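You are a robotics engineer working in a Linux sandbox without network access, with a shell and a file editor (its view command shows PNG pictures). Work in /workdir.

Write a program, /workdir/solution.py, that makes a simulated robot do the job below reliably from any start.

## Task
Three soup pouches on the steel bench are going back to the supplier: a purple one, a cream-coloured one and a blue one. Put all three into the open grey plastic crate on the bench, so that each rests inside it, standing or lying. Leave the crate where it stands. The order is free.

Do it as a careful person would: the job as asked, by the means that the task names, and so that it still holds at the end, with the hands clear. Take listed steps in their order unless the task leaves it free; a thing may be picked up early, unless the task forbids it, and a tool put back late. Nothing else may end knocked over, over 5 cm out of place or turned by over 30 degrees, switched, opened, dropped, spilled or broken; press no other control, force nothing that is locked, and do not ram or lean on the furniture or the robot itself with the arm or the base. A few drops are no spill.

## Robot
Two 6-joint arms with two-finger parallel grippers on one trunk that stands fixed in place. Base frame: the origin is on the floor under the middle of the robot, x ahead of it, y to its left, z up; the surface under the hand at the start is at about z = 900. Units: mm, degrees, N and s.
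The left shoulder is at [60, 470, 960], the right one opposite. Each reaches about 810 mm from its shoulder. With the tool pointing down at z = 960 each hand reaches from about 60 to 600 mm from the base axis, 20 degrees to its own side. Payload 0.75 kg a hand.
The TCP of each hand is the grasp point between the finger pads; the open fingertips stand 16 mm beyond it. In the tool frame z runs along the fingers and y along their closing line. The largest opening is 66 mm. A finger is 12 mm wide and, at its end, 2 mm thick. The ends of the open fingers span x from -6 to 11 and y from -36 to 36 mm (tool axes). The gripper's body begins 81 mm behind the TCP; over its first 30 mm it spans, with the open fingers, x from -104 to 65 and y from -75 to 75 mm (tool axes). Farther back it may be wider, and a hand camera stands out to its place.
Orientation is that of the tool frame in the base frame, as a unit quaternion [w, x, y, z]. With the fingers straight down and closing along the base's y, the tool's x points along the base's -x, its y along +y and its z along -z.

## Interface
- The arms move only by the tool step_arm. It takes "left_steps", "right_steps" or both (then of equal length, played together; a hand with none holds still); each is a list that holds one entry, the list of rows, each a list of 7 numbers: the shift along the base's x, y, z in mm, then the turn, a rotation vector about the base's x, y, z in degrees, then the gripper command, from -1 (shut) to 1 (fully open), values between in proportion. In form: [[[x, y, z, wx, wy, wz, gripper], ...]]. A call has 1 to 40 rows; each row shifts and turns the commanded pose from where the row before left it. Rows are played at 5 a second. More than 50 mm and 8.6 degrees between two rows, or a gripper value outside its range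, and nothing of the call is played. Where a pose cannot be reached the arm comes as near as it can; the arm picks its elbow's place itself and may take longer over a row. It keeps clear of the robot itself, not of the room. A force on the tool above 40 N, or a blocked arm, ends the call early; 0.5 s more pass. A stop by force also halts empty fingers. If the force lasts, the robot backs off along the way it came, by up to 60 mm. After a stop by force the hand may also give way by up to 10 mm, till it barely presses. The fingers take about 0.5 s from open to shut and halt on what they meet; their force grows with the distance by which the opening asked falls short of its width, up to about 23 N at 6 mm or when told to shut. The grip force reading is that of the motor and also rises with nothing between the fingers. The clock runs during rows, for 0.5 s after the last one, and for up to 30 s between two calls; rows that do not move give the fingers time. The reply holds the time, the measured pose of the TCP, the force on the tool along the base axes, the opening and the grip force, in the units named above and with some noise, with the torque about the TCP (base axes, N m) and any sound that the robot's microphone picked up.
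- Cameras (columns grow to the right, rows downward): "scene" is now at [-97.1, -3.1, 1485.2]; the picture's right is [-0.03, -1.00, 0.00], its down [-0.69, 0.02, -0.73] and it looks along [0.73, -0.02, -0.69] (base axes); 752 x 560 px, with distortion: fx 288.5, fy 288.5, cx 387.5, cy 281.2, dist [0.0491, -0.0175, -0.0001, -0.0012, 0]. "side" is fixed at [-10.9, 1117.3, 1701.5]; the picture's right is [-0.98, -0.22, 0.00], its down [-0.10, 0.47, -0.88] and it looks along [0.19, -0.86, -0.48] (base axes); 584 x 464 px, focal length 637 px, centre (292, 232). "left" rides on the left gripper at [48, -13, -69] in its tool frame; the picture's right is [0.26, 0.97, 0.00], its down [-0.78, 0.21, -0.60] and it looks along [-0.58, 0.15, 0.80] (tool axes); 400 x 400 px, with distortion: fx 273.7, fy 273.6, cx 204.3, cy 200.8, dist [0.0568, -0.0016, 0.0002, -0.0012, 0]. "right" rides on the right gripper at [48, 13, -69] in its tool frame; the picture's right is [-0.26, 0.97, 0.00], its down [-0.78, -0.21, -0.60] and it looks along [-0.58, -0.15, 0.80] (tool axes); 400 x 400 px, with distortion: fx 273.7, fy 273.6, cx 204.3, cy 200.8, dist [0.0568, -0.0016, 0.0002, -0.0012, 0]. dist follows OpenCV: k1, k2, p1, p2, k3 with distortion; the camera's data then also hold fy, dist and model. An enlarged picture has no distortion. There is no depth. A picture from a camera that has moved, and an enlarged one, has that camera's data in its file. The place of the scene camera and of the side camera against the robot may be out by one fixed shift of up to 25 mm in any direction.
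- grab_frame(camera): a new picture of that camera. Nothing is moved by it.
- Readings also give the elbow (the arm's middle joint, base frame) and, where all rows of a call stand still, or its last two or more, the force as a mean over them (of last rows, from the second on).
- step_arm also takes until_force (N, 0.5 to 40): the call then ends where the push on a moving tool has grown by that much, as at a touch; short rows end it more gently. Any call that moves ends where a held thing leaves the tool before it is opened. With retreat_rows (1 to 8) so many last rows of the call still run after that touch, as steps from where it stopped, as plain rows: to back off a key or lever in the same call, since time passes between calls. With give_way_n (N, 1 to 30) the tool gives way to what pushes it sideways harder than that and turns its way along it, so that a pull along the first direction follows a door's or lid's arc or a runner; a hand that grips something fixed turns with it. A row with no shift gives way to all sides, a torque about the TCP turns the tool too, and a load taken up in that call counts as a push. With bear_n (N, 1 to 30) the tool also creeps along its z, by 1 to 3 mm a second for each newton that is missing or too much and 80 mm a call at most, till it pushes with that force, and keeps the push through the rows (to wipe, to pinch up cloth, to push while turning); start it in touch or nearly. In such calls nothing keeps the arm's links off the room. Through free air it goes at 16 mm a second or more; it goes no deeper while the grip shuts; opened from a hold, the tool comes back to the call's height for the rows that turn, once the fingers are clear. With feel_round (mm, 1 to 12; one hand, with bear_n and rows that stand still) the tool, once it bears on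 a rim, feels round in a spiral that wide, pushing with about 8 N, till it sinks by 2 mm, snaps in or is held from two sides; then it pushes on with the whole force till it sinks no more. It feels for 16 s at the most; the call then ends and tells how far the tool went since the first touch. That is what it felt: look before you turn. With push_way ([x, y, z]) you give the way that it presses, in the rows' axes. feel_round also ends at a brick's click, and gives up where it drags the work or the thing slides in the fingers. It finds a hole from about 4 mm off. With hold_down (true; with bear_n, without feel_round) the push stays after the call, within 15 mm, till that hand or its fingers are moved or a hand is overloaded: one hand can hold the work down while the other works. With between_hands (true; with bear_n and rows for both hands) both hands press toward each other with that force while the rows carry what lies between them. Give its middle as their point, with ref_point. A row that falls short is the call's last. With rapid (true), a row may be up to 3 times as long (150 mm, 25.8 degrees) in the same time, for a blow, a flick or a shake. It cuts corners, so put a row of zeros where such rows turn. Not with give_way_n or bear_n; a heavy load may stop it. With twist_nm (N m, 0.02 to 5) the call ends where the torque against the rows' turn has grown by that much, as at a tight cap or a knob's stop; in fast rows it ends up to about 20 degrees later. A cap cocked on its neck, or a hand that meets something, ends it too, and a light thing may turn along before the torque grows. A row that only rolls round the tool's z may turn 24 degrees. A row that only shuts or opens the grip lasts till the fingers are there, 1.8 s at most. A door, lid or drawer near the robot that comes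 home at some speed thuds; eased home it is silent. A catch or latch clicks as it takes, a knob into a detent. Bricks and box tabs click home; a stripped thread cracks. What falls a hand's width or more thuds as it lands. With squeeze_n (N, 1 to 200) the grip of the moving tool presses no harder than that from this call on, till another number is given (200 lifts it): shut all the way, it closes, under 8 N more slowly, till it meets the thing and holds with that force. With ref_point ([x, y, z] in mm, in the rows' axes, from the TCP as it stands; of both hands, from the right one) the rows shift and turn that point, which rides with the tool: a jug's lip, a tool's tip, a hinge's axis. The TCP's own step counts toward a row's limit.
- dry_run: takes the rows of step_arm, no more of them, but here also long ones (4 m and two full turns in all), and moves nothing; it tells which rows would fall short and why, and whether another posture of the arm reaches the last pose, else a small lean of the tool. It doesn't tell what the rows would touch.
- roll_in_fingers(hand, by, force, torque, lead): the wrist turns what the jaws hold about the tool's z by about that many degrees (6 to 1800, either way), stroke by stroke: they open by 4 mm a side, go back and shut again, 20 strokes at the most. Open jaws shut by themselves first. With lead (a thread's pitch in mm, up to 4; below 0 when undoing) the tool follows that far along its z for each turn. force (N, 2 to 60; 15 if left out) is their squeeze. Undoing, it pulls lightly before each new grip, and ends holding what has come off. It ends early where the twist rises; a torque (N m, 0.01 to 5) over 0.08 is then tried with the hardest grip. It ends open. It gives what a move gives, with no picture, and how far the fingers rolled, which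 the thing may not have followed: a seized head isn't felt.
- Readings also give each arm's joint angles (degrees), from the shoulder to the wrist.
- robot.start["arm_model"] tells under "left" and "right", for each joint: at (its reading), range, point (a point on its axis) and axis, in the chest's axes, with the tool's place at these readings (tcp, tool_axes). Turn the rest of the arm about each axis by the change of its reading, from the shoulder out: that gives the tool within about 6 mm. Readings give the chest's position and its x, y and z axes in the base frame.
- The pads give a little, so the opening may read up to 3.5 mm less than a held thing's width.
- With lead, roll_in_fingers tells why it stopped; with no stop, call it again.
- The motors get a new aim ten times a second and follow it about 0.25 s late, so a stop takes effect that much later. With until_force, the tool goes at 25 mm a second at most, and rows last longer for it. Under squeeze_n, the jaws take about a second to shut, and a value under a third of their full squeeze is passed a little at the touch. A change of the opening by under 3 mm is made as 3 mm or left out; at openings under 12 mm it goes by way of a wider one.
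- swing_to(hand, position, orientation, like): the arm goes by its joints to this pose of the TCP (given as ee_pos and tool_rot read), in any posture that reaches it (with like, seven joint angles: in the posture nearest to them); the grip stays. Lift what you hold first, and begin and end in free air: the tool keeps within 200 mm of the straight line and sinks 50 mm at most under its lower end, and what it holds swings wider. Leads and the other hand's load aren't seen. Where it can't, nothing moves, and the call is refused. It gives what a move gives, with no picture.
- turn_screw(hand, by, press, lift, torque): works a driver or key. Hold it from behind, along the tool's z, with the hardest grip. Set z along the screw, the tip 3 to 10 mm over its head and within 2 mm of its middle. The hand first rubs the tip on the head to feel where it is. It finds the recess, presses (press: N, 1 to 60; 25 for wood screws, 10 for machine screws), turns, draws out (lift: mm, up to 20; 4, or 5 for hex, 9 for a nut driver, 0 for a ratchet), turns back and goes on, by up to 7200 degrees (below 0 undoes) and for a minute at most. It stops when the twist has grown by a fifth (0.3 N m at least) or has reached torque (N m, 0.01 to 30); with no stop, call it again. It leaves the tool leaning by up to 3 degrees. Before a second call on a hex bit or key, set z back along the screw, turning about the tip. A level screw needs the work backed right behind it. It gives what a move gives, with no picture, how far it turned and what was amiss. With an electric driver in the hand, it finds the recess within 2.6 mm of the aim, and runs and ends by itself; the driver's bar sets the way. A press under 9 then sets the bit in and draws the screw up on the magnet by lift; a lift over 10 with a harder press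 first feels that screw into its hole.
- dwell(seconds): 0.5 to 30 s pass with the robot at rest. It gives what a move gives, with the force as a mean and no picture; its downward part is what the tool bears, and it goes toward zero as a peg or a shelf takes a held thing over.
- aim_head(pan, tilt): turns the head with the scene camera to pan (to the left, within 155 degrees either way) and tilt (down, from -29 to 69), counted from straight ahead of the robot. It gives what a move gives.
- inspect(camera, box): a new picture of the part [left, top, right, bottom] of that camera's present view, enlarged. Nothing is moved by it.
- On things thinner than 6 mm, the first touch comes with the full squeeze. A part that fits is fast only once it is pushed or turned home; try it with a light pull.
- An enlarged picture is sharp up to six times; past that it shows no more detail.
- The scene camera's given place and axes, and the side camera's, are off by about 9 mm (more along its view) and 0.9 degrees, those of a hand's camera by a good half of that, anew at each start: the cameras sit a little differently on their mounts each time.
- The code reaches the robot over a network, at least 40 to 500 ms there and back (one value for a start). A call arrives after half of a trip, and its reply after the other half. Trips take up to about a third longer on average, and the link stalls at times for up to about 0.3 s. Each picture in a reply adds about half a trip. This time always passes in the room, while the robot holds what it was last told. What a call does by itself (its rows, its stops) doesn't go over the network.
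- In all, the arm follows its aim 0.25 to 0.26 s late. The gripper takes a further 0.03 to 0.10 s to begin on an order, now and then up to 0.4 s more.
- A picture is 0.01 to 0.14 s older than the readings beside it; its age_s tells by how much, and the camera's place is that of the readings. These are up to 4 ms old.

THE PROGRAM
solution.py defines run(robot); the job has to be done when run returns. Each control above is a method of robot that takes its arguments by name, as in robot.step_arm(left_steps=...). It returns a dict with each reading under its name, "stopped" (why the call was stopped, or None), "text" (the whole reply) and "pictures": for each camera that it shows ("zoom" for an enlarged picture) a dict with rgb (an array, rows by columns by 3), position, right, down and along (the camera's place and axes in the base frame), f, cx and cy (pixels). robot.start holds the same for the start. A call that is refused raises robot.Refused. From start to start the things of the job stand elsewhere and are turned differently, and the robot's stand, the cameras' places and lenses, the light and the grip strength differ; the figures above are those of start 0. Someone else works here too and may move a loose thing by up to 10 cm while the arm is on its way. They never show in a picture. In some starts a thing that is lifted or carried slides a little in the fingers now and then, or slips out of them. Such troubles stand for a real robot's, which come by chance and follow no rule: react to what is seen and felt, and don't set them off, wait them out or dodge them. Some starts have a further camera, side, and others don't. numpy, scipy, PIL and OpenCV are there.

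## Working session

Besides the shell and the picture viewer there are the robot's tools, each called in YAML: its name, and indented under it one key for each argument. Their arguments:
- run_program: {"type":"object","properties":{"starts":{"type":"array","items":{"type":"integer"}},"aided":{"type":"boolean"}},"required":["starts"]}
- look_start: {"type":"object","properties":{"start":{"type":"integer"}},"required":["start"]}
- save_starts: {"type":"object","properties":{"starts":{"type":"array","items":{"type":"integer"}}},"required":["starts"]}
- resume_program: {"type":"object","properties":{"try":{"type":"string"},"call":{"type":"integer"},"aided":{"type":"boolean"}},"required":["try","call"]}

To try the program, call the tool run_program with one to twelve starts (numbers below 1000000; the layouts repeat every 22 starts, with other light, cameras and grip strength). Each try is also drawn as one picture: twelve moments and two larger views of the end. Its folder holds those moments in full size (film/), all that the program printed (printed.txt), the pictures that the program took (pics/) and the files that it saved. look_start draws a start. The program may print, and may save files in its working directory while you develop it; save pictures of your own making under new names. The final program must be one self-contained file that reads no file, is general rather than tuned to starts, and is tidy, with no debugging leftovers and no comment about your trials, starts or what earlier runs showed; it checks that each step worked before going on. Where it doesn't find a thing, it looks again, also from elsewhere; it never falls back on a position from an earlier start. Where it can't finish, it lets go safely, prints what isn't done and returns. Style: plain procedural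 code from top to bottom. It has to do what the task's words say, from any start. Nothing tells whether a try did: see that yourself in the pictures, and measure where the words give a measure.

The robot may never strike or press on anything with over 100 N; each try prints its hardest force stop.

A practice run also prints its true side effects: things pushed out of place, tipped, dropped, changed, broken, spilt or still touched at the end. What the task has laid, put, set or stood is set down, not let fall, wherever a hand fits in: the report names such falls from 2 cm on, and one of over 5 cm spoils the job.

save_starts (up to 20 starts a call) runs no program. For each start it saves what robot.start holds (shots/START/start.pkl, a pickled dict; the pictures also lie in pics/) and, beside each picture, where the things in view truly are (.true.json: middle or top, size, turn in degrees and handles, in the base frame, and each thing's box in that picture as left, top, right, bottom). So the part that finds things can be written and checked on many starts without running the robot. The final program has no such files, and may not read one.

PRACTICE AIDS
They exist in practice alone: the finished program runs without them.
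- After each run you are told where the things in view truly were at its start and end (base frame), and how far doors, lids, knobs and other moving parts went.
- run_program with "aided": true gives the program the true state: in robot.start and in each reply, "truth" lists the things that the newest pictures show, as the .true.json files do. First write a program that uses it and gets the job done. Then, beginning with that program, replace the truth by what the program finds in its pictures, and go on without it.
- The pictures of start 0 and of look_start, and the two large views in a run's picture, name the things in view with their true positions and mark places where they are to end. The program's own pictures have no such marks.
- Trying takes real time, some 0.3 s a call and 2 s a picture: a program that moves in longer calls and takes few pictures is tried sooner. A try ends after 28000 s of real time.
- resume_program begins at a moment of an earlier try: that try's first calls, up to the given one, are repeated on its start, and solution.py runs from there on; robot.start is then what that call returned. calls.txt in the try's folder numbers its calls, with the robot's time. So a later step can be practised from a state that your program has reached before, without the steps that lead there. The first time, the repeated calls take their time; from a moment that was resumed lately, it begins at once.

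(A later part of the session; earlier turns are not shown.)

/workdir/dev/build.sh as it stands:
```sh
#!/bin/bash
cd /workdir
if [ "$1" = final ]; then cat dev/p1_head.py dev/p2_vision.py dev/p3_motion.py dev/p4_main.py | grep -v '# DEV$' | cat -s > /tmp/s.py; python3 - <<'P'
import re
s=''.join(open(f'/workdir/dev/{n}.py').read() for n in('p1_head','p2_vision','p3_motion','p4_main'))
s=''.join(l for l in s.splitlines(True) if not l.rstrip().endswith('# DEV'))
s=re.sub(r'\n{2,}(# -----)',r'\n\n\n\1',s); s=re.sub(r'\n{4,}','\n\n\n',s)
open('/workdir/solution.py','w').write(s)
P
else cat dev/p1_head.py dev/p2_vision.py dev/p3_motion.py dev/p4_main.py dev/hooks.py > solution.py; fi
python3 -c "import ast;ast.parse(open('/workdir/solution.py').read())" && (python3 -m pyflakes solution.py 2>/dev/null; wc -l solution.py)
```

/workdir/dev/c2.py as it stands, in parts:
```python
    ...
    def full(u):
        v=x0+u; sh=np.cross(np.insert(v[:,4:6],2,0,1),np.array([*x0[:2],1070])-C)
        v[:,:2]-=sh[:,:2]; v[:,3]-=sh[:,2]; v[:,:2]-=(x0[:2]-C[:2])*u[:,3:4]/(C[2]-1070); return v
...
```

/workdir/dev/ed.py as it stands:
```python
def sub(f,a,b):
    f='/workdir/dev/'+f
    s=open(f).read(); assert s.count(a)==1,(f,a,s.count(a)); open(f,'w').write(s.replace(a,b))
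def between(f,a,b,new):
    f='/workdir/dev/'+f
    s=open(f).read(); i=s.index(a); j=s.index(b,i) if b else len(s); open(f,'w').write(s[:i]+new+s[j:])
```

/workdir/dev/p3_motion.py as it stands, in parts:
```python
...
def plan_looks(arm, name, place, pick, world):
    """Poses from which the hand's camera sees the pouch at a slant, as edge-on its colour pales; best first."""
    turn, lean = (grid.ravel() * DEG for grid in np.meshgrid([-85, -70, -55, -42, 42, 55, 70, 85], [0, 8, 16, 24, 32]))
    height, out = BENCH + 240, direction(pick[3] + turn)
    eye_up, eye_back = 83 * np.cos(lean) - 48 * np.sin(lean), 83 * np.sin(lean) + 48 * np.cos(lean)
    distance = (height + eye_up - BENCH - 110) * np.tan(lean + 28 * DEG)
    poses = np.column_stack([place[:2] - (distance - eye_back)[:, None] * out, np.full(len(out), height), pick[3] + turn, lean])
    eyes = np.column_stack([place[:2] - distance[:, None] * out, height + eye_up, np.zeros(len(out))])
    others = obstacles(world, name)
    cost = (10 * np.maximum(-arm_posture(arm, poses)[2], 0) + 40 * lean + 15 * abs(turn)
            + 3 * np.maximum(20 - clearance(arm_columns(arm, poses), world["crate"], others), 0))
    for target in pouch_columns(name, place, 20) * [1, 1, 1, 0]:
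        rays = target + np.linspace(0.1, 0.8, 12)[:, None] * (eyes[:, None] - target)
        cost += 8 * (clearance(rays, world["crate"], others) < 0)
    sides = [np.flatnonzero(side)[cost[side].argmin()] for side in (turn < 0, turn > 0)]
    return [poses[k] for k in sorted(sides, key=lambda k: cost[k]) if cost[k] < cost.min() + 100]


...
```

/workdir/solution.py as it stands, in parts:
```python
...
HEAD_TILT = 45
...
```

```bash
cd /workdir && mkdir -p dev/bak/d68 && cp dev/p[1-4]_*.py dev/bak/d68/ && dev/build.sh final && grep -n "note\|DEV\|truth" solution.py; awk 'length>125{print FILENAME":"NR": "length}' solution.py; python3 - <<'E'
import ast,re
s=open('/workdir/solution.py').read(); t=ast.parse(s)
names=[n.name for n in t.body if isinstance(n,ast.FunctionDef)]+[x.id for n in t.body if isinstance(n,ast.Assign) for y in n.targets for x in ast.walk(y) if isinstance(x,ast.Name)]
print('unused:',[n for n in names if len(re.findall(r'\b'+n+r'\b',s))<2])
for f in [n for n in t.body if isinstance(n,ast.FunctionDef)]:
    st={x.id for x in ast.walk(f) if isinstance(x,ast.Name) and isinstance(x.ctx,ast.Store)}|{a.arg for a in f.args.args}; ld={x.id for x in ast.walk(f) if isinstance(x,ast.Name) and isinstance(x.ctx,ast.Load)}
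    if st-ld-{'_'}: print(f.name,st-ld)
E
sed -n '/the steps of the job/,$p' solution.py
```

```text
944 solution.py
solution.py:589: 128
solution.py:690: 130
unused: []
# ---------------------------------------------------------------- the steps of the job

def holding(arm):
    return arm["grip"] == SHUT and arm["width"] > 1.5


def slid(arm):
    """How much lower the pouch hangs than in a full grip, by its thickness between the fingers."""
    return max(arm["full width"] - arm["width"], 0) / POUCH_TAPER


def park(robot, arm):
    """Takes the open hand up and aside, out of the scene camera's way."""
    side = np.sign(arm["shoulder"][1])
    aside = np.array([*(arm["shoulder"][:2] + [170, 130 * side]), BENCH + 320, side * 35 * DEG, 20 * DEG])
    for extra in (0, 6 * DEG, 12 * DEG):
        up = told(arm)
        up[2], up[4] = max(up[2], BENCH + 290), max(up[4], 15 * DEG) + extra
        if move(robot, arm, [within_reach(arm, up), aside], step=45):
            return


def first_look(robot):
    """What is known of the world once the crate has been found; None if it isn't."""
    for pan, tilt, least_score in ((0, HEAD_TILT, 0.7), (20, HEAD_TILT + 8, 0.7), (-20, HEAD_TILT - 8, 0.7), (0, HEAD_TILT, 0.5)):
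        robot.aim_head(pan=pan, tilt=tilt)
        world = calibrate_scene_camera(robot.grab_frame(camera="scene")["pictures"]["scene"], least_score)
        if world:
            return {**world, "pan": pan, "tilt": tilt, "last seen": {},
                    "tries": dict.fromkeys(POUCH_SIZE, 0), "doubts": dict.fromkeys(POUCH_SIZE, 0)}
    return None


def take_view(robot, world, pan):
    """Takes a new picture with the scene camera, its head turned by the pan."""
    if (pan, HEAD_TILT) != (world["pan"], world["tilt"]):
        robot.aim_head(pan=pan, tilt=HEAD_TILT)
        world.update(pan=pan, tilt=HEAD_TILT)
    world["picture"] = corrected(robot.grab_frame(camera="scene")["pictures"]["scene"], world["mount"])


def in_crate(world, name, place):
    return place is not None and over_crate(world["crate"], pouch_middle(name, place))


def locate_pouch(robot, world, name, last):
    """The pouch's place in the present view, tried first where it last was; None if it isn't seen."""
    fits = [] if last is None else [check_pouch(robot, world, name, last)]
    if not fits or fits[0][1] < 0.7:
        guess = search_pouch(world, name, last)
        fits += [] if guess is None else [check_pouch(robot, world, name, guess)]
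    if in_crate(world, name, last):  # partly hidden there: only a much better fit elsewhere counts
        return best_of([fits[0], *[(place, score - 0.2) for place, score in fits[1:]]])[0]
    return best_of(fits)[0] if fits and best_of(fits)[1] > 0.5 else None


def track_crate(world):
    """How far the crate has gone, by the newest picture; None if it isn't seen. What stands in it goes along."""
    last, crate = world["crate"], find_crate(world["picture"], world["crate"])
    if crate is None:
        return None
    turn = wrap(crate[2] - last[2], np.pi)
    for place in {**world["last seen"], **world["pouches"]}.values():
        if over_crate(last, place):
            place[:2] = crate[:2] + in_crate_axes(last, place) @ flat_axes(last[2] + turn)
            place[3] += turn
    world["crate"] = crate
    return np.linalg.norm(crate[:2] - last[:2]) + 200 * abs(turn)


def crate_stayed(robot, world):
    take_view(robot, world, 0)
    return (track_crate(world) or 0) < 12


def survey(robot, world):
    """Finds the crate and the pouches anew, turning the head for what is missing. False without the crate."""
    world["last seen"].update(world["pouches"])
    crate_seen, world["pouches"] = False, {}
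    for pan in (0, 25, -25):
        take_view(robot, world, pan)
        crate_seen = crate_seen or track_crate(world) is not None
        for name in [name for name in POUCH_SIZE if crate_seen and name not in world["pouches"]]:
            place = locate_pouch(robot, world, name, world["last seen"].get(name))
            if place is not None:
                world["pouches"][name] = place
        if len(world["pouches"]) == len(POUCH_SIZE):
            break
    return crate_seen


def sight_pouch(robot, world, arm, name):
    """The pouch's place as the hand's camera sees it; None if it isn't seen where the scene camera saw it.

    The difference between the two also tells how far the scene camera is out, which is then made up for.
    """
    place, fits = world["pouches"][name], []
    for look in plan_looks(arm, name, place, plan_pick(arm, name, place, world), world):
        if move(robot, arm, [look], OPEN, step=45):
            picture = robot.grab_frame(camera=arm["hand"])["pictures"][arm["hand"]]
            fits.append(fit_pouch_by_hand(picture, name, place, arm["pose"][:3], [14, 14, 6, 4 * DEG, 3 * DEG, 3 * DEG]))
            if fits[-1][1] > 0.55:
                break
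    if not fits or best_of(fits)[1] < 0.35:
        return None
    change, mount = best_of(fits)[0], world["mount"]
    sighted, shift = place + change * [1, 1, 0, 1, 0, 0], change[:2] / (mount["sightings"] + 1.5)
    world["mount"] = {**mount, "shift": mount["shift"] + [*shift, 0], "sightings": mount["sightings"] + 1}
    for known in (world["crate"], *world["pouches"].values()):
        known[:2] += shift
    return sighted


def pouch_stayed(robot, world, name):
    """False if the pouch's outline is gone from its place, or fits clearly better somewhere near it."""
    last = world["pouches"][name]
    picture = close_up(robot, world, pouch_middle(name, last), 170)
    score = outline_scorer(picture, name, last)
    there = fit_resting_pouch(score, world["crate"], last, 6, 4 * DEG)[1]
    nearby = fit_resting_pouch(score, world["crate"], last, 60, 25 * DEG)[1]
    return there > max(0.3, nearby - 0.12)


def grip_pouch(robot, world, arm, name, pick):
    """Lowers the fingers over the seam and shuts them, if nothing was moved meanwhile. True if they hold it well."""
    above = upward(pick, LIFT)
    if not (move(robot, arm, [above]) and settle(robot, arm, above)):
        return False
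    if not crate_stayed(robot, world):
        return False
    if world["doubts"][name] < 2 and not pouch_stayed(robot, world, name):  # the arm may only be hiding it
        world["doubts"][name] += 1
        return False
    grip = upward(pick, shortfall(pick[4]))
    if not (move(robot, arm, [told(arm) + grip - above], step=20) and settle(robot, arm, grip, within=5)):
        return False
    set_grip(robot, arm, SHUT)
    arm["full width"] = arm["width"] + POUCH_TAPER * shortfall(pick[4])
    return 11 < arm["width"] < 32


def lift_pouch(robot, arm):
    """Raises the pouch gently and straight up. True if it has stayed put in the fingers."""
    before = slid(arm)
    rose = move(robot, arm, [upward(told(arm), LIFT + 6)], step=4)
    return rose and holding(arm) and slid(arm) < before + 14


def carry(robot, arm, way, step):
    """Takes the pouch through the poses, making up for the arm's sag and its own slide. False if it is lost or held up.

    After a stop the rest is tried with more lean, which bends the arm. The poses passed are kept as the way back.
    """
    poses = spaced(arm, [arm["trail"][-1], *way], step)
    for extra in (0, 4 * DEG, 8 * DEG):
        if not holding(arm):
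            break
        goals = [within_reach(arm, upward(pose, slid(arm))) + [0, 0, SAG, 0, extra] for pose in poses]
        free = move(robot, arm, goals, step=step)
        passed = len(poses) if free else np.linalg.norm(poses[:, :3] - arm["pose"][:3], axis=1).argmin()
        arm["trail"] += list(poses[:passed])
        if free:
            return holding(arm) and arm["pose"][2] < goals[-1][2] + 20
        poses = poses[passed:]
    return False


def carry_back(robot, arm, keep):
    """Takes the pouch back the way it came, till only so many poses of that way are left."""
    carry(robot, arm, arm["trail"][keep - 1:][::-1], 28)
    del arm["trail"][keep:]


def lower_till_borne(robot, arm, floor):
    """Lowers the hand in short steps till it follows no more, at about the height given or on something higher."""
    halts = -1  # the joints' friction may swallow the first step
    for _ in range(50):
        before = arm["pose"][2]
        free = move(robot, arm, [upward(told(arm), -8)], step=12)
        halts = halts + 1 if before - arm["pose"][2] < 3 or not free else 0
        above = arm["pose"][2] - slid(arm) - floor
        if not holding(arm) or halts >= (1 if above < 15 else 3) or above < -25:
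            return


def let_go(robot, arm):
    """Eases the push, opens the fingers by a little and then further, and draws them up off the pouch."""
    if holding(arm):
        move(robot, arm, [upward(told(arm), 5)])
    if arm["grip"] == SHUT:
        set_grip(robot, arm, min((arm["width"] + 10) / 33 - 1, OPEN))
        set_grip(robot, arm, max(arm["grip"], 0.3))
    up = upward(told(arm), LIFT + 25)
    up[:2] -= 35 * np.sin(up[4]) * direction(up[3])
    up[2] = min(up[2], max(told(arm)[2], BENCH + 280))
    up = within_reach(arm, up)
    move(robot, arm, [up], step=20)
    move(robot, arm, [up], OPEN)


def set_in_crate(robot, world, arm, name, over, down):
    """Sees where the pouch really hangs, and lowers it into its slot. True once the crate bears it."""
    tips = arm["pose"][:3]
    place = np.array([*tips[:2], tips[2] - hang(name) - slid(arm), arm["pose"][3], -swing(over[4]), 0])
    picture = close_up(robot, world, place[:3] + [0, 0, 100], 180)
    change, score = fit_pouch_by_hand(picture, name, place, tips, [9, 9, 7, 3 * DEG, 9 * DEG, 2 * DEG])
    error = np.append(change[:3], [0, 0]) if score > 0.4 else np.zeros(5)
    over, down = over - error * [1, 1, 0, 0, 0], down - error
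    if not carry(robot, arm, [over, upward(down, HOVER)], 26):
        return False
    lower_till_borne(robot, arm, down[2])
    if not holding(arm) or arm["pose"][2] > down[2] + slid(arm) + POUCH_THICKNESS + 10:
        return False
    world["pouches"][name] = np.array([*(arm["pose"][:2] + error[:2]), CRATE_FLOOR, down[3], 0, 0])
    return True


def transfer(robot, world, jobs):
    """One try at the first job. It ends with the pouch borne by the crate or the bench, or out of the fingers."""
    (arm, name), mount = jobs[0], world["mount"]
    place = sight_pouch(robot, world, arm, name)
    if place is None and world["tries"][name] > 1:  # the scene camera has seen it there anew, and has to do alone
        place = world["pouches"][name]
    pick = None if place is None else plan_pick(arm, name, place, world)
    if pick is None:
        return
    lifted = upward(pick, LIFT)
    over, down = plan_slots(jobs, world)
    way = plan_carry(arm, name, lifted, over, world)
    if not grip_pouch(robot, world, arm, name, pick):
        world["mount"] = mount
        return
    if lift_pouch(robot, arm):
        arm["trail"] = [lifted]
        for _ in range(3):
            if not carry(robot, arm, way, 38):
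                break
            way_over = len(arm["trail"])
            if not crate_stayed(robot, world):
                over, down = plan_slots(jobs, world)
                way = plan_carry(arm, name, arm["trail"][-1], over, world)
            elif set_in_crate(robot, world, arm, name, over, down):
                return
            else:
                carry_back(robot, arm, way_over)
                way = [over]
        carry_back(robot, arm, 1)
    if holding(arm):
        lower_till_borne(robot, arm, pick[2])


def open_jobs(arms, world):
    """(arm, name) for the pouches that stand on the bench within reach, each arm's nearest first."""
    jobs = []
    for name, place in world["pouches"].items():
        arm = min(arms, key=lambda arm: np.linalg.norm(place[:2] - arm["shoulder"][:2]))
        standing = not in_crate(world, name, place) and not is_lying(place)
        if standing and world["tries"][name] < 9 and plan_pick(arm, name, place, world) is not None:
            jobs.append((arm["hand"], np.linalg.norm(place[:2] - arm["shoulder"][:2]), arm, name))
    return [job[2:] for job in sorted(jobs, key=lambda job: job[:2])]


def run(robot):
    arms = [new_arm(robot.start, hand) for hand in ("left", "right")]
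    for arm in arms:
        park(robot, arm)
    world = first_look(robot)
    while world and survey(robot, world):
        jobs = open_jobs(arms, world)
        if not jobs:
            left = [name for name in POUCH_SIZE if not in_crate(world, name, world["pouches"].get(name))]
            print("Not done, as not in the crate: " + ", ".join(left) if left else "All three pouches are in the crate.")
            return
        arm, name = jobs[0]
        world["tries"][name] += 1
        transfer(robot, world, jobs)
        let_go(robot, arm)
        park(robot, arm)
    print("Not done: the crate can't be found.")
```

```bash
cd /workdir && sed -n '589p;690p' solution.py && cd dev && cat > /tmp/e.py <<'E'
from ed import *
sub('p4_main.py','''    for pan, tilt, least_score in ((0, HEAD_TILT, 0.7), (20, HEAD_TILT + 8, 0.7), (-20, HEAD_TILT - 8, 0.7), (0, HEAD_TILT, 0.5)):
        robot.aim_head(pan=pan, tilt=tilt)''','''    for pan, nod, least_score in ((0, 0, 0.7), (20, 8, 0.7), (-20, -8, 0.7), (0, 0, 0.5)):
        tilt = HEAD_TILT + nod
        robot.aim_head(pan=pan, tilt=tilt)''')
sub('p3_motion.py','''    poses = np.column_stack([place[:2] - (distance - eye_back)[:, None] * out, np.full(len(out), height), pick[3] + turn, lean])
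''','''    tips = place[:2] - (distance - eye_back)[:, None] * out
    poses = np.column_stack([tips, np.full(len(out), height), pick[3] + turn, lean])
''')
E
PYTHONPATH=. python3 /tmp/e.py; cd ..; dev/build.sh final
```

```text
    poses = np.column_stack([place[:2] - (distance - eye_back)[:, None] * out, np.full(len(out), height), pick[3] + turn, lean])
    for pan, tilt, least_score in ((0, HEAD_TILT, 0.7), (20, HEAD_TILT + 8, 0.7), (-20, HEAD_TILT - 8, 0.7), (0, HEAD_TILT, 0.5)):
946 solution.py
```

run_program:
  starts: [1000,1001,1002,1003,1004,1005,1006,1007,1008,1009,1010,1011]

```text
start 1000: the program ran to its end; ended at 260 s after 100 calls; force stops 0; side effects: none; picture: runs/032_start1000/film.png
truly, at the start (base frame, mm): pepper bisque pouch middle [396.0, 223.0, 1000.0], turned 8.0 degrees; returns crate middle [412.0, -52.0, 985.0], turned 90.0 degrees; spinach soup pouch middle [329.0, -410.0, 1000.0], turned -8.0 degrees; broccoli soup pouch middle [430.0, 389.0, 993.0], turned 128.0 degrees; thermometer key middle [580.0, 470.0, 919.0], slid to -0.0 (shut 0.0, open 2.0); sponge middle [578.0, -440.0, 916.0]; probe thermometer middle [580.0, 380.0, 909.0], turned -90.0 degrees; tub lid middle [595.0, 620.0, 904.0], turned -90.0 degrees; printer switch middle [670.0, 430.0, 918.0], turned to -24.0 degrees (shut -24.0, open 24.0); feed key middle [699.0, 445.0, 954.0], slid to -0.0 (shut 0.0, open 2.0)
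truly, at the end (base frame, mm): pepper bisque pouch middle [355.0, 9.0, 1012.0], turned -74.0 degrees; returns crate middle [412.0, -52.0, 985.0], turned 90.0 degrees; spinach soup pouch middle [406.0, -151.0, 1012.0], turned 17.0 degrees; broccoli soup pouch middle [459.0, 43.0, 1005.0], turned 133.0 degrees
truly, parts that move: thermometer key slides from 0 (shut) to 2 (open) mm: -0 at the start, -0 to -0 on the way, -0 at the end; printer switch turns from -24 (shut) to 24 (open) degrees: -24 at the start, -24 to -24 on the way, -24 at the end; feed key slides from 0 (shut) to 2 (open) mm: -0 at the start, -0 to -0 on the way, -0 at the end; print key slides from 0 (shut) to 2 (open) mm: -0 at the start, -0 to -0 on the way, -0 at the end; shop scale tare button slides from 0 (shut) to 2 (open) mm: -0 at the start, -0 to -0 on the way, -0 at the end; top bench drawer unit drawer slides from 0 (shut) to 635 (open) mm: 0 at the start, 0 to 0 on the way, 0 at the end; soup kettle heat dial turns from 210 (shut) to 0 (open) degrees: 140 at the start, 140 to 140 on the way, 140 at the end
All three pouches are in the crate.

start 1001: the program ran to its end; ended at 278 s after 94 calls; force stops 0; side effects: none; picture: runs/032_start1001/film.png
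truly, at the start (base frame, mm): pepper bisque pouch middle [368.0, 219.0, 1000.0], turned 63.0 degrees; returns crate middle [497.0, -72.0, 985.0], turned -172.0 degrees; spinach soup pouch middle [442.0, -344.0, 1000.0], turned -93.0 degrees; broccoli soup pouch middle [515.0, 394.0, 993.0], turned 3.0 degrees; sponge middle [628.0, -490.0, 916.0]; thermometer key middle [630.0, 420.0, 919.0], slid to -0.0 (shut 0.0, open 2.0); probe thermometer middle [630.0, 330.0, 909.0], turned -90.0 degrees; tub lid middle [645.0, 570.0, 904.0], turned -90.0 degrees
truly, at the end (base frame, mm): pepper bisque pouch middle [444.0, -42.0, 1012.0], turned 128.0 degrees; returns crate middle [497.0, -72.0, 985.0], turned -172.0 degrees; spinach soup pouch middle [426.0, -159.0, 1012.0], turned 178.0 degrees; broccoli soup pouch middle [356.0, -35.0, 1005.0], turned -78.0 degrees
truly, parts that move: thermometer key slides from 0 (shut) to 2 (open) mm: -0 at the start, -0 to -0 on the way, -0 at the end; printer switch turns from -24 (shut) to 24 (open) degrees: -24 at the start, -24 to -24 on the way, -24 at the end; feed key slides from 0 (shut) to 2 (open) mm: -0 at the start, -0 to -0 on the way, -0 at the end; soup kettle heat dial turns from 210 (shut) to 0 (open) degrees: 140 at the start, 140 to 140 on the way, 140 at the end; print key slides from 0 (shut) to 2 (open) mm: -0 at the start, -0 to -0 on the way, -0 at the end; shop scale tare button slides from 0 (shut) to 2 (open) mm: -0 at the start, -0 to -0 on the way, -0 at the end; top bench drawer unit drawer slides from 0 (shut) to 635 (open) mm: 0 at the start, 0 to 0 on the way, 0 at the end
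All three pouches are in the crate.

start 1002: the program ran to its end; ended at 267 s after 95 calls; force stops 0; side effects: none; picture: runs/032_start1002/film.png
truly, at the start (base frame, mm): pepper bisque pouch middle [484.0, 263.0, 1000.0], turned -14.0 degrees; returns crate middle [438.0, -21.0, 985.0], turned 95.0 degrees; spinach soup pouch middle [444.0, -398.0, 1000.0], turned 122.0 degrees; broccoli soup pouch middle [378.0, 359.0, 993.0], turned 5.0 degrees; thermometer key middle [630.0, 520.0, 919.0], slid to -0.0 (shut 0.0, open 2.0); probe thermometer middle [630.0, 430.0, 909.0], turned -90.0 degrees; sponge middle [628.0, -390.0, 916.0]
truly, at the end (base frame, mm): pepper bisque pouch middle [379.0, 33.0, 1012.0], turned -76.0 degrees; returns crate middle [438.0, -21.0, 985.0], turned 95.0 degrees; spinach soup pouch middle [432.0, -116.0, 1012.0], turned -152.0 degrees; broccoli soup pouch middle [483.0, 50.0, 1005.0], turned -63.0 degrees
truly, parts that move: thermometer key slides from 0 (shut) to 2 (open) mm: -0 at the start, -0 to -0 on the way, -0 at the end; printer switch turns from -24 (shut) to 24 (open) degrees: -24 at the start, -24 to -24 on the way, -24 at the end; feed key slides from 0 (shut) to 2 (open) mm: -0 at the start, -0 to -0 on the way, -0 at the end; top bench drawer unit drawer slides from 0 (shut) to 635 (open) mm: 0 at the start, 0 to 0 on the way, 0 at the end; print key slides from 0 (shut) to 2 (open) mm: -0 at the start, -0 to -0 on the way, -0 at the end; soup kettle heat dial turns from 210 (shut) to 0 (open) degrees: 140 at the start, 140 to 140 on the way, 140 at the end
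All three pouches are in the crate.

start 1003: the program ran to its end; ended at 276 s after 96 calls; force stops 0; side effects: none; picture: runs/032_start1003/film.png
truly, at the start (base frame, mm): pepper bisque pouch middle [380.0, 180.0, 1000.0], turned 0.0 degrees; returns crate middle [488.0, -85.0, 985.0], turned -95.0 degrees; spinach soup pouch middle [451.0, -475.0, 1000.0], turned 113.0 degrees; broccoli soup pouch middle [366.0, 295.0, 993.0], turned 126.0 degrees; sponge middle [578.0, -490.0, 916.0]; thermometer key middle [580.0, 420.0, 919.0], slid to -0.0 (shut 0.0, open 2.0); probe thermometer middle [580.0, 330.0, 909.0], turned -90.0 degrees; tub lid middle [595.0, 570.0, 904.0], turned -90.0 degrees; soup kettle heat dial middle [668.0, -320.0, 952.0], turned to 140.0 degrees (shut 210.0, open 0.0); print key middle [699.0, 465.0, 954.0], slid to -0.0 (shut 0.0, open 2.0); printer switch middle [670.0, 380.0, 918.0], turned to -24.0 degrees (shut -24.0, open 24.0)
truly, at the end (base frame, mm): pepper bisque pouch middle [488.0, 39.0, 1012.0], turned -32.0 degrees; returns crate middle [488.0, -85.0, 985.0], turned -95.0 degrees; spinach soup pouch middle [472.0, -133.0, 1012.0], turned -141.0 degrees; broccoli soup pouch middle [406.0, 3.0, 1005.0], turned 115.0 degrees
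truly, parts that move: thermometer key slides from 0 (shut) to 2 (open) mm: -0 at the start, -0 to -0 on the way, -0 at the end; soup kettle heat dial turns from 210 (shut) to 0 (open) degrees: 140 at the start, 140 to 140 on the way, 140 at the end; print key slides from 0 (shut) to 2 (open) mm: -0 at the start, -0 to -0 on the way, -0 at the end; printer switch turns from -24 (shut) to 24 (open) degrees: -24 at the start, -24 to -24 on the way, -24 at the end; feed key slides from 0 (shut) to 2 (open) mm: -0 at the start, -0 to -0 on the way, -0 at the end; top bench drawer unit drawer slides from 0 (shut) to 635 (open) mm: 0 at the start, 0 to 0 on the way, 0 at the end
All three pouches are in the crate.

start 1004: the program ran to its end; ended at 277 s after 98 calls; force stops 0; side effects: none; picture: runs/032_start1004/film.png
truly, at the start (base frame, mm): pepper bisque pouch middle [364.0, 194.0, 1000.0], turned 53.0 degrees; returns crate middle [422.0, -89.0, 985.0], turned 10.0 degrees; spinach soup pouch middle [399.0, -391.0, 1000.0], turned 143.0 degrees; broccoli soup pouch middle [428.0, 399.0, 993.0], turned 123.0 degrees; thermometer key middle [580.0, 470.0, 919.0], slid to -0.0 (shut 0.0, open 2.0); sponge middle [578.0, -440.0, 916.0]; probe thermometer middle [580.0, 380.0, 909.0], turned -90.0 degrees; tub lid middle [595.0, 620.0, 904.0], turned -90.0 degrees; printer switch middle [670.0, 430.0, 918.0], turned to -24.0 degrees (shut -24.0, open 24.0); feed key middle [699.0, 445.0, 954.0], slid to -0.0 (shut 0.0, open 2.0); print key middle [699.0, 515.0, 954.0], slid to -0.0 (shut 0.0, open 2.0)
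truly, at the end (base frame, mm): pepper bisque pouch middle [303.0, -111.0, 1012.0], turned 114.0 degrees; returns crate middle [422.0, -89.0, 985.0], turned 10.0 degrees; spinach soup pouch middle [484.0, -135.0, 1012.0], turned -148.0 degrees; broccoli soup pouch middle [375.0, -38.0, 1005.0], turned 136.0 degrees
truly, parts that move: thermometer key slides from 0 (shut) to 2 (open) mm: -0 at the start, -0 to -0 on the way, -0 at the end; printer switch turns from -24 (shut) to 24 (open) degrees: -24 at the start, -24 to -24 on the way, -24 at the end; feed key slides from 0 (shut) to 2 (open) mm: -0 at the start, -0 to -0 on the way, -0 at the end; print key slides from 0 (shut) to 2 (open) mm: -0 at the start, -0 to -0 on the way, -0 at the end; shop scale tare button slides from 0 (shut) to 2 (open) mm: -0 at the start, -0 to -0 on the way, -0 at the end; top bench drawer unit drawer slides from 0 (shut) to 635 (open) mm: 0 at the start, 0 to 0 on the way, 0 at the end; soup kettle heat dial turns from 210 (shut) to 0 (open) degrees: 140 at the start, 140 to 140 on the way, 140 at the end
All three pouches are in the crate.

start 1005: the program ran to its end; ended at 247 s after 93 calls; force stops 0; side effects: none; picture: runs/032_start1005/film.png
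truly, at the start (base frame, mm): pepper bisque pouch middle [415.0, 244.0, 1000.0], turned -10.0 degrees; returns crate middle [424.0, -50.0, 985.0], turned -170.0 degrees; spinach soup pouch middle [372.0, -379.0, 1000.0], turned -79.0 degrees; broccoli soup pouch middle [445.0, 381.0, 993.0], turned 75.0 degrees; thermometer key middle [580.0, 470.0, 919.0], slid to -0.0 (shut 0.0, open 2.0); sponge middle [578.0, -440.0, 916.0]; probe thermometer middle [580.0, 380.0, 909.0], turned -90.0 degrees; tub lid middle [595.0, 620.0, 904.0], turned -90.0 degrees; printer switch middle [670.0, 430.0, 918.0], turned to -24.0 degrees (shut -24.0, open 24.0); feed key middle [699.0, 445.0, 954.0], slid to -0.0 (shut 0.0, open 2.0); print key middle [699.0, 515.0, 954.0], slid to -0.0 (shut 0.0, open 2.0)
truly, at the end (base frame, mm): pepper bisque pouch middle [324.0, -55.0, 1012.0], turned -70.0 degrees; returns crate middle [424.0, -50.0, 985.0], turned -170.0 degrees; spinach soup pouch middle [489.0, -89.0, 1012.0], turned -152.0 degrees; broccoli soup pouch middle [433.0, 0.0, 1005.0], turned -18.0 degrees
truly, parts that move: thermometer key slides from 0 (shut) to 2 (open) mm: -0 at the start, -0 to -0 on the way, -0 at the end; printer switch turns from -24 (shut) to 24 (open) degrees: -24 at the start, -24 to -24 on the way, -24 at the end; feed key slides from 0 (shut) to 2 (open) mm: -0 at the start, -0 to -0 on the way, -0 at the end; print key slides from 0 (shut) to 2 (open) mm: -0 at the start, -0 to -0 on the way, -0 at the end; top bench drawer unit drawer slides from 0 (shut) to 635 (open) mm: 0 at the start, 0 to 0 on the way, 0 at the end; shop scale tare button slides from 0 (shut) to 2 (open) mm: -0 at the start, -0 to -0 on the way, -0 at the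 end; soup kettle heat dial turns from 210 (shut) to 0 (open) degrees: 140 at the start, 140 to 140 on the way, 140 at the end
All three pouches are in the crate.

start 1006: the program ran to its end; ended at 300 s after 105 calls; force stops 0; side effects: none; picture: runs/032_start1006/film.png
truly, at the start (base frame, mm): pepper bisque pouch middle [372.0, 231.0, 1000.0], turned -155.0 degrees; returns crate middle [340.0, -50.0, 985.0], turned -90.0 degrees; spinach soup pouch middle [303.0, -330.0, 1000.0], turned -29.0 degrees; broccoli soup pouch middle [402.0, 385.0, 993.0], turned 52.0 degrees; thermometer key middle [530.0, 470.0, 919.0], slid to -0.0 (shut 0.0, open 2.0); sponge middle [528.0, -440.0, 916.0]; probe thermometer middle [530.0, 380.0, 909.0], turned -90.0 degrees; tub lid middle [545.0, 620.0, 904.0], turned -90.0 degrees; printer switch middle [620.0, 430.0, 918.0], turned to -24.0 degrees (shut -24.0, open 24.0); feed key middle [649.0, 445.0, 954.0], slid to -0.0 (shut 0.0, open 2.0); print key middle [649.0, 515.0, 954.0], slid to -0.0 (shut 0.0, open 2.0)
truly, at the end (base frame, mm): pepper bisque pouch middle [291.0, 7.0, 1012.0], turned 98.0 degrees; returns crate middle [340.0, -50.0, 985.0], turned -90.0 degrees; spinach soup pouch middle [331.0, -159.0, 1012.0], turned 5.0 degrees; broccoli soup pouch middle [401.0, -15.0, 1005.0], turned -85.0 degrees
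truly, parts that move: thermometer key slides from 0 (shut) to 2 (open) mm: -0 at the start, -0 to -0 on the way, -0 at the end; printer switch turns from -24 (shut) to 24 (open) degrees: -24 at the start, -24 to -24 on the way, -24 at the end; feed key slides from 0 (shut) to 2 (open) mm: -0 at the start, -0 to -0 on the way, -0 at the end; print key slides from 0 (shut) to 2 (open) mm: -0 at the start, -0 to -0 on the way, -0 at the end; top bench drawer unit drawer slides from 0 (shut) to 635 (open) mm: 0 at the start, 0 to 0 on the way, 0 at the end; shop scale tare button slides from 0 (shut) to 2 (open) mm: -0 at the start, -0 to -0 on the way, -0 at the end
All three pouches are in the crate.

start 1007: the program ran to its end; ended at 250 s after 93 calls; force stops 0; side effects: none; picture: runs/032_start1007/film.png
truly, at the start (base frame, mm): pepper bisque pouch middle [438.0, 265.0, 1000.0], turned 2.0 degrees; returns crate middle [491.0, -54.0, 985.0], turned 11.0 degrees; spinach soup pouch middle [411.0, -451.0, 1000.0], turned -39.0 degrees; broccoli soup pouch middle [383.0, 379.0, 993.0], turned 52.0 degrees; thermometer key middle [630.0, 470.0, 919.0], slid to -0.0 (shut 0.0, open 2.0); sponge middle [628.0, -440.0, 916.0]; probe thermometer middle [630.0, 380.0, 909.0], turned -90.0 degrees
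truly, at the end (base frame, mm): pepper bisque pouch middle [348.0, -65.0, 1012.0], turned -69.0 degrees; returns crate middle [491.0, -54.0, 985.0], turned 11.0 degrees; spinach soup pouch middle [538.0, -91.0, 1012.0], turned 32.0 degrees; broccoli soup pouch middle [393.0, 4.0, 1005.0], turned 155.0 degrees
truly, parts that move: thermometer key slides from 0 (shut) to 2 (open) mm: -0 at the start, -0 to -0 on the way, -0 at the end; printer switch turns from -24 (shut) to 24 (open) degrees: -24 at the start, -24 to -24 on the way, -24 at the end; feed key slides from 0 (shut) to 2 (open) mm: -0 at the start, -0 to -0 on the way, -0 at the end; print key slides from 0 (shut) to 2 (open) mm: -0 at the start, -0 to -0 on the way, -0 at the end; top bench drawer unit drawer slides from 0 (shut) to 635 (open) mm: 0 at the start, 0 to 0 on the way, 0 at the end; soup kettle heat dial turns from 210 (shut) to 0 (open) degrees: 140 at the start, 140 to 140 on the way, 140 at the end
All three pouches are in the crate.

start 1008: the program ran to its end; ended at 277 s after 95 calls; force stops 0; side effects: none; picture: runs/032_start1008/film.png
truly, at the start (base frame, mm): pepper bisque pouch middle [338.0, 165.0, 1000.0], turned -99.0 degrees; returns crate middle [371.0, -100.0, 985.0], turned -179.0 degrees; spinach soup pouch middle [348.0, -441.0, 1000.0], turned -37.0 degrees; broccoli soup pouch middle [403.0, 372.0, 993.0], turned -139.0 degrees; thermometer key middle [530.0, 470.0, 919.0], slid to -0.0 (shut 0.0, open 2.0); sponge middle [528.0, -440.0, 916.0]; probe thermometer middle [530.0, 380.0, 909.0], turned -90.0 degrees; tub lid middle [545.0, 620.0, 904.0], turned -90.0 degrees; printer switch middle [620.0, 430.0, 918.0], turned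 to -24.0 degrees (shut -24.0, open 24.0); feed key middle [649.0, 445.0, 954.0], slid to -0.0 (shut 0.0, open 2.0); print key middle [649.0, 515.0, 954.0], slid to -0.0 (shut 0.0, open 2.0); soup kettle heat dial middle [618.0, -270.0, 952.0], turned to 140.0 degrees (shut 210.0, open 0.0)
truly, at the end (base frame, mm): pepper bisque pouch middle [336.0, -67.0, 1012.0], turned -56.0 degrees; returns crate middle [371.0, -100.0, 985.0], turned -179.0 degrees; spinach soup pouch middle [475.0, -110.0, 1012.0], turned 78.0 degrees; broccoli soup pouch middle [228.0, -43.0, 1005.0], turned 99.0 degrees
truly, parts that move: thermometer key slides from 0 (shut) to 2 (open) mm: -0 at the start, -0 to -0 on the way, -0 at the end; printer switch turns from -24 (shut) to 24 (open) degrees: -24 at the start, -24 to -24 on the way, -24 at the end; feed key slides from 0 (shut) to 2 (open) mm: -0 at the start, -0 to -0 on the way, -0 at the end; print key slides from 0 (shut) to 2 (open) mm: -0 at the start, -0 to -0 on the way, -0 at the end; soup kettle heat dial turns from 210 (shut) to 0 (open) degrees: 140 at the start, 140 to 140 on the way, 140 at the end; top bench drawer unit drawer slides from 0 (shut) to 635 (open) mm: 0 at the start, 0 to 0 on the way, 0 at the end; printer cover turns from 0 (shut) to 100 (open) degrees: -0 at the start, -0 to -0 on the way, -0 at the end
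All three pouches are in the crate.

start 1009: the program ran to its end; ended at 375 s after 120 calls; force stops 0; side effects: none; picture: runs/032_start1009/film.png
truly, at the start (base frame, mm): pepper bisque pouch middle [501.0, 358.0, 1000.0], turned 82.0 degrees; returns crate middle [462.0, 69.0, 985.0], turned 2.0 degrees; spinach soup pouch middle [338.0, -276.0, 1000.0], turned -65.0 degrees; broccoli soup pouch middle [390.0, 513.0, 993.0], turned -168.0 degrees; probe thermometer middle [580.0, 480.0, 909.0], turned -90.0 degrees; thermometer key middle [580.0, 570.0, 919.0], slid to -0.0 (shut 0.0, open 2.0); sponge middle [578.0, -340.0, 916.0]; printer switch middle [670.0, 530.0, 918.0], turned to -24.0 degrees (shut -24.0, open 24.0)
truly, at the end (base frame, mm): pepper bisque pouch middle [494.0, 125.0, 1012.0], turned 171.0 degrees; returns crate middle [462.0, 69.0, 985.0], turned 2.0 degrees; spinach soup pouch middle [334.0, 39.0, 1012.0], turned -91.0 degrees; broccoli soup pouch middle [441.0, 55.0, 1005.0], turned 134.0 degrees
truly, parts that move: thermometer key slides from 0 (shut) to 2 (open) mm: -0 at the start, -0 to -0 on the way, -0 at the end; printer switch turns from -24 (shut) to 24 (open) degrees: -24 at the start, -24 to -24 on the way, -24 at the end; feed key slides from 0 (shut) to 2 (open) mm: -0 at the start, -0 to -0 on the way, -0 at the end; print key slides from 0 (shut) to 2 (open) mm: -0 at the start, -0 to -0 on the way, -0 at the end; top bench drawer unit drawer slides from 0 (shut) to 635 (open) mm: 0 at the start, 0 to 0 on the way, 0 at the end; soup kettle heat dial turns from 210 (shut) to 0 (open) degrees: 140 at the start, 140 to 140 on the way, 140 at the end; printer cover turns from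 0 (shut) to 100 (open) degrees: -0 at the start, -0 to -0 on the way, -0 at the end
All three pouches are in the crate.

start 1010: the program ran to its end; ended at 244 s after 94 calls; force stops 0; side effects: none; picture: runs/032_start1010/film.png
truly, at the start (base frame, mm): pepper bisque pouch middle [294.0, 251.0, 1000.0], turned -90.0 degrees; returns crate middle [444.0, -42.0, 985.0], turned 177.0 degrees; spinach soup pouch middle [367.0, -400.0, 1000.0], turned 93.0 degrees; broccoli soup pouch middle [510.0, 388.0, 993.0], turned -78.0 degrees; thermometer key middle [580.0, 470.0, 919.0], slid to -0.0 (shut 0.0, open 2.0); sponge middle [578.0, -440.0, 916.0]; probe thermometer middle [580.0, 380.0, 909.0], turned -90.0 degrees; tub lid middle [595.0, 620.0, 904.0], turned -90.0 degrees; feed key middle [699.0, 445.0, 954.0], slid to -0.0 (shut 0.0, open 2.0)
truly, at the end (base frame, mm): pepper bisque pouch middle [447.0, 11.0, 1012.0], turned -30.0 degrees; returns crate middle [444.0, -42.0, 985.0], turned 177.0 degrees; spinach soup pouch middle [525.0, -112.0, 1012.0], turned 0.0 degrees; broccoli soup pouch middle [326.0, -32.0, 1005.0], turned -60.0 degrees
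truly, parts that move: thermometer key slides from 0 (shut) to 2 (open) mm: -0 at the start, -0 to -0 on the way, -0 at the end; feed key slides from 0 (shut) to 2 (open) mm: -0 at the start, -0 to -0 on the way, -0 at the end; soup kettle heat dial turns from 210 (shut) to 0 (open) degrees: 140 at the start, 140 to 140 on the way, 140 at the end; print key slides from 0 (shut) to 2 (open) mm: -0 at the start, -0 to -0 on the way, -0 at the end; top bench drawer unit drawer slides from 0 (shut) to 635 (open) mm: 0 at the start, 0 to 0 on the way, 0 at the end; shop scale tare button slides from 0 (shut) to 2 (open) mm: -0 at the start, -0 to -0 on the way, -0 at the end; printer switch turns from -24 (shut) to 24 (open) degrees: -24 at the start, -24 to -24 on the way, -24 at the end; printer cover turns from 0 (shut) to 100 (open) degrees: -0 at the start, -0 to -0 on the way, -0 at the end
All three pouches are in the crate.

start 1011: the program ran to its end; ended at 264 s after 100 calls; force stops 0; side effects: none; picture: runs/032_start1011/film.png
truly, at the start (base frame, mm): pepper bisque pouch middle [402.0, 316.0, 1000.0], turned -16.0 degrees; returns crate middle [435.0, -21.0, 985.0], turned 91.0 degrees; spinach soup pouch middle [439.0, -275.0, 1000.0], turned 0.0 degrees; broccoli soup pouch middle [454.0, 440.0, 993.0], turned 161.0 degrees; thermometer key middle [580.0, 470.0, 919.0], slid to -0.0 (shut 0.0, open 2.0); sponge middle [578.0, -440.0, 916.0]; probe thermometer middle [580.0, 380.0, 909.0], turned -90.0 degrees; tub lid middle [595.0, 620.0, 904.0], turned -90.0 degrees; printer switch middle [670.0, 430.0, 918.0], turned to -24.0 degrees (shut -24.0, open 24.0); feed key middle [699.0, 445.0, 954.0], slid to -0.0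 (shut 0.0, open 2.0)
truly, at the end (base frame, mm): pepper bisque pouch middle [479.0, 54.0, 1012.0], turned -60.0 degrees; returns crate middle [436.0, -17.0, 985.0], turned 91.0 degrees; spinach soup pouch middle [429.0, -117.0, 1012.0], turned 19.0 degrees; broccoli soup pouch middle [346.0, 100.0, 1005.0], turned 124.0 degrees
truly, parts that move: thermometer key slides from 0 (shut) to 2 (open) mm: -0 at the start, -0 to -0 on the way, -0 at the end; printer switch turns from -24 (shut) to 24 (open) degrees: -24 at the start, -24 to -24 on the way, -24 at the end; feed key slides from 0 (shut) to 2 (open) mm: -0 at the start, -0 to -0 on the way, -0 at the end; print key slides from 0 (shut) to 2 (open) mm: -0 at the start, -0 to -0 on the way, -0 at the end; top bench drawer unit drawer slides from 0 (shut) to 635 (open) mm: 0 at the start, 0 to 0 on the way, 0 at the end; soup kettle heat dial turns from 210 (shut) to 0 (open) degrees: 140 at the start, 140 to 140 on the way, 140 at the end; shop scale tare button slides from 0 (shut) to 2 (open) mm: -0 at the start, -0 to -0 on the way, -0 at the end
All three pouches are in the crate.
```

```bash
cd /workdir && cp solution.py dev/bak/solution_final_v1.py && python3 - <<'E'
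import numpy as np,cv2
E={1000:((412,-52,90),(355,9,-74),(406,-151,17),(459,43,133)),1001:((497,-72,-172),(444,-42,128),(426,-159,178),(356,-35,-78)),1002:((438,-21,95),(379,33,-76),(432,-116,-152),(483,50,-63)),
1003:((488,-85,-95),(488,39,-32),(472,-133,-141),(406,3,115)),1004:((422,-89,10),(303,-111,114),(484,-135,-148),(375,-38,136)),1005:((424,-50,-170),(324,-55,-70),(489,-89,-152),(433,0,-18)),
1006:((340,-50,-90),(291,7,98),(331,-159,5),(401,-15,-85)),1007:((491,-54,11),(348,-65,-69),(538,-91,32),(393,4,155)),1008:((371,-100,-179),(336,-67,-56),(475,-110,78),(228,-43,99)),
1009:((462,69,2),(494,125,171),(334,39,-91),(441,55,134)),1010:((444,-42,177),(447,11,-30),(525,-112,0),(326,-32,-60)),1011:((436,-17,91),(479,54,-60),(429,-117,19),(346,100,124))}
d=lambda a:np.array([np.cos(np.radians(a)),np.sin(np.radians(a))])
for k,(c,*P) in E.items():
    A=np.array([d(c[2]),d(c[2]+90)])
    print(k,[int(min(([190,140]-abs(A@(np.array(p[:2])+s*L*d(p[2])-c[:2]))).min() for s in(-1,1))) for p,L in zip(P,(80,80,65))],end='; ')
ims=[cv2.resize(cv2.imread(f'runs/032_start{k}/film.png')[600:1000,50:590],(405,300)) for k in E]
cv2.imwrite('dev/a.png',np.vstack([np.hstack(ims[i:i+4]) for i in (0,4,8)]))
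E
```

```text
1000 [52, 57, 47]; 1001 [33, 28, 18]; 1002 [52, 52, 62]; 1003 [30, 70, 18]; 1004 [49, 53, 29]; 1005 [48, 56, 61]; 1006 [53, 51, 73]; 1007 [33, 66, 26]; 1008 [39, 50, 16]; 1009 [69, 34, 78]; 1010 [50, 25, 36]; 1011 [49, 55, 16]; 
```

View /workdir/dev/a.png

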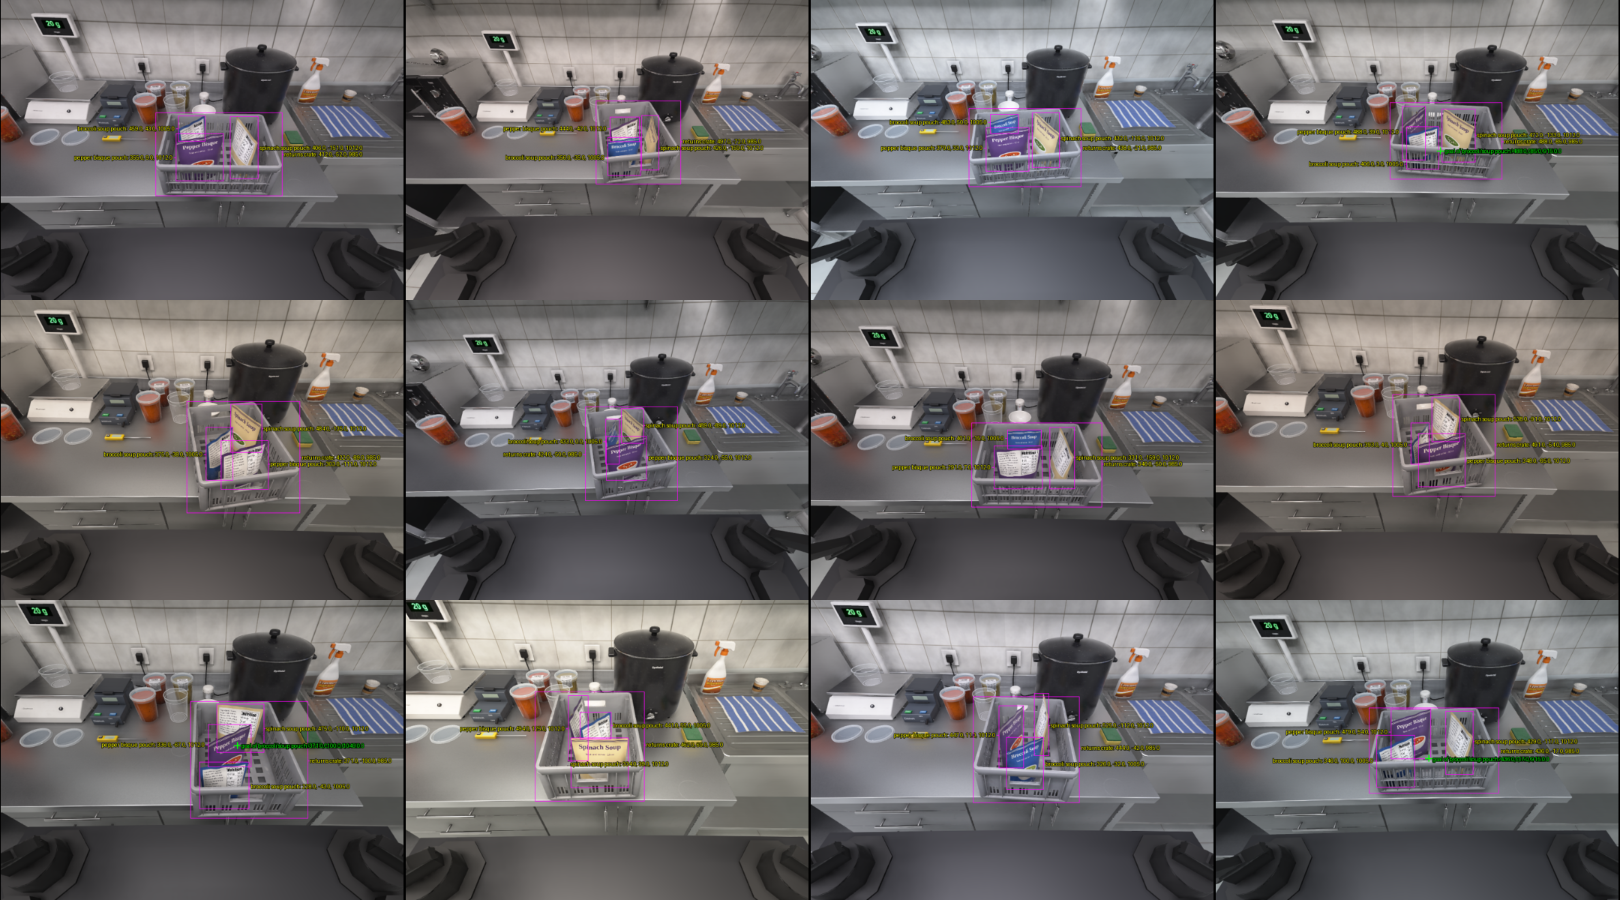

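```bash
cd /workdir && cmp solution.py dev/bak/solution_final_v1.py && echo same && wc -l solution.py && grep -n -i -E "truth|open\(|pickle|trace|debug" solution.py | head; ls; ls tries 2>/dev/null | tail -5
```

```text
same
946 solution.py
dev
pics
runs
shots
solution.py
start0
```

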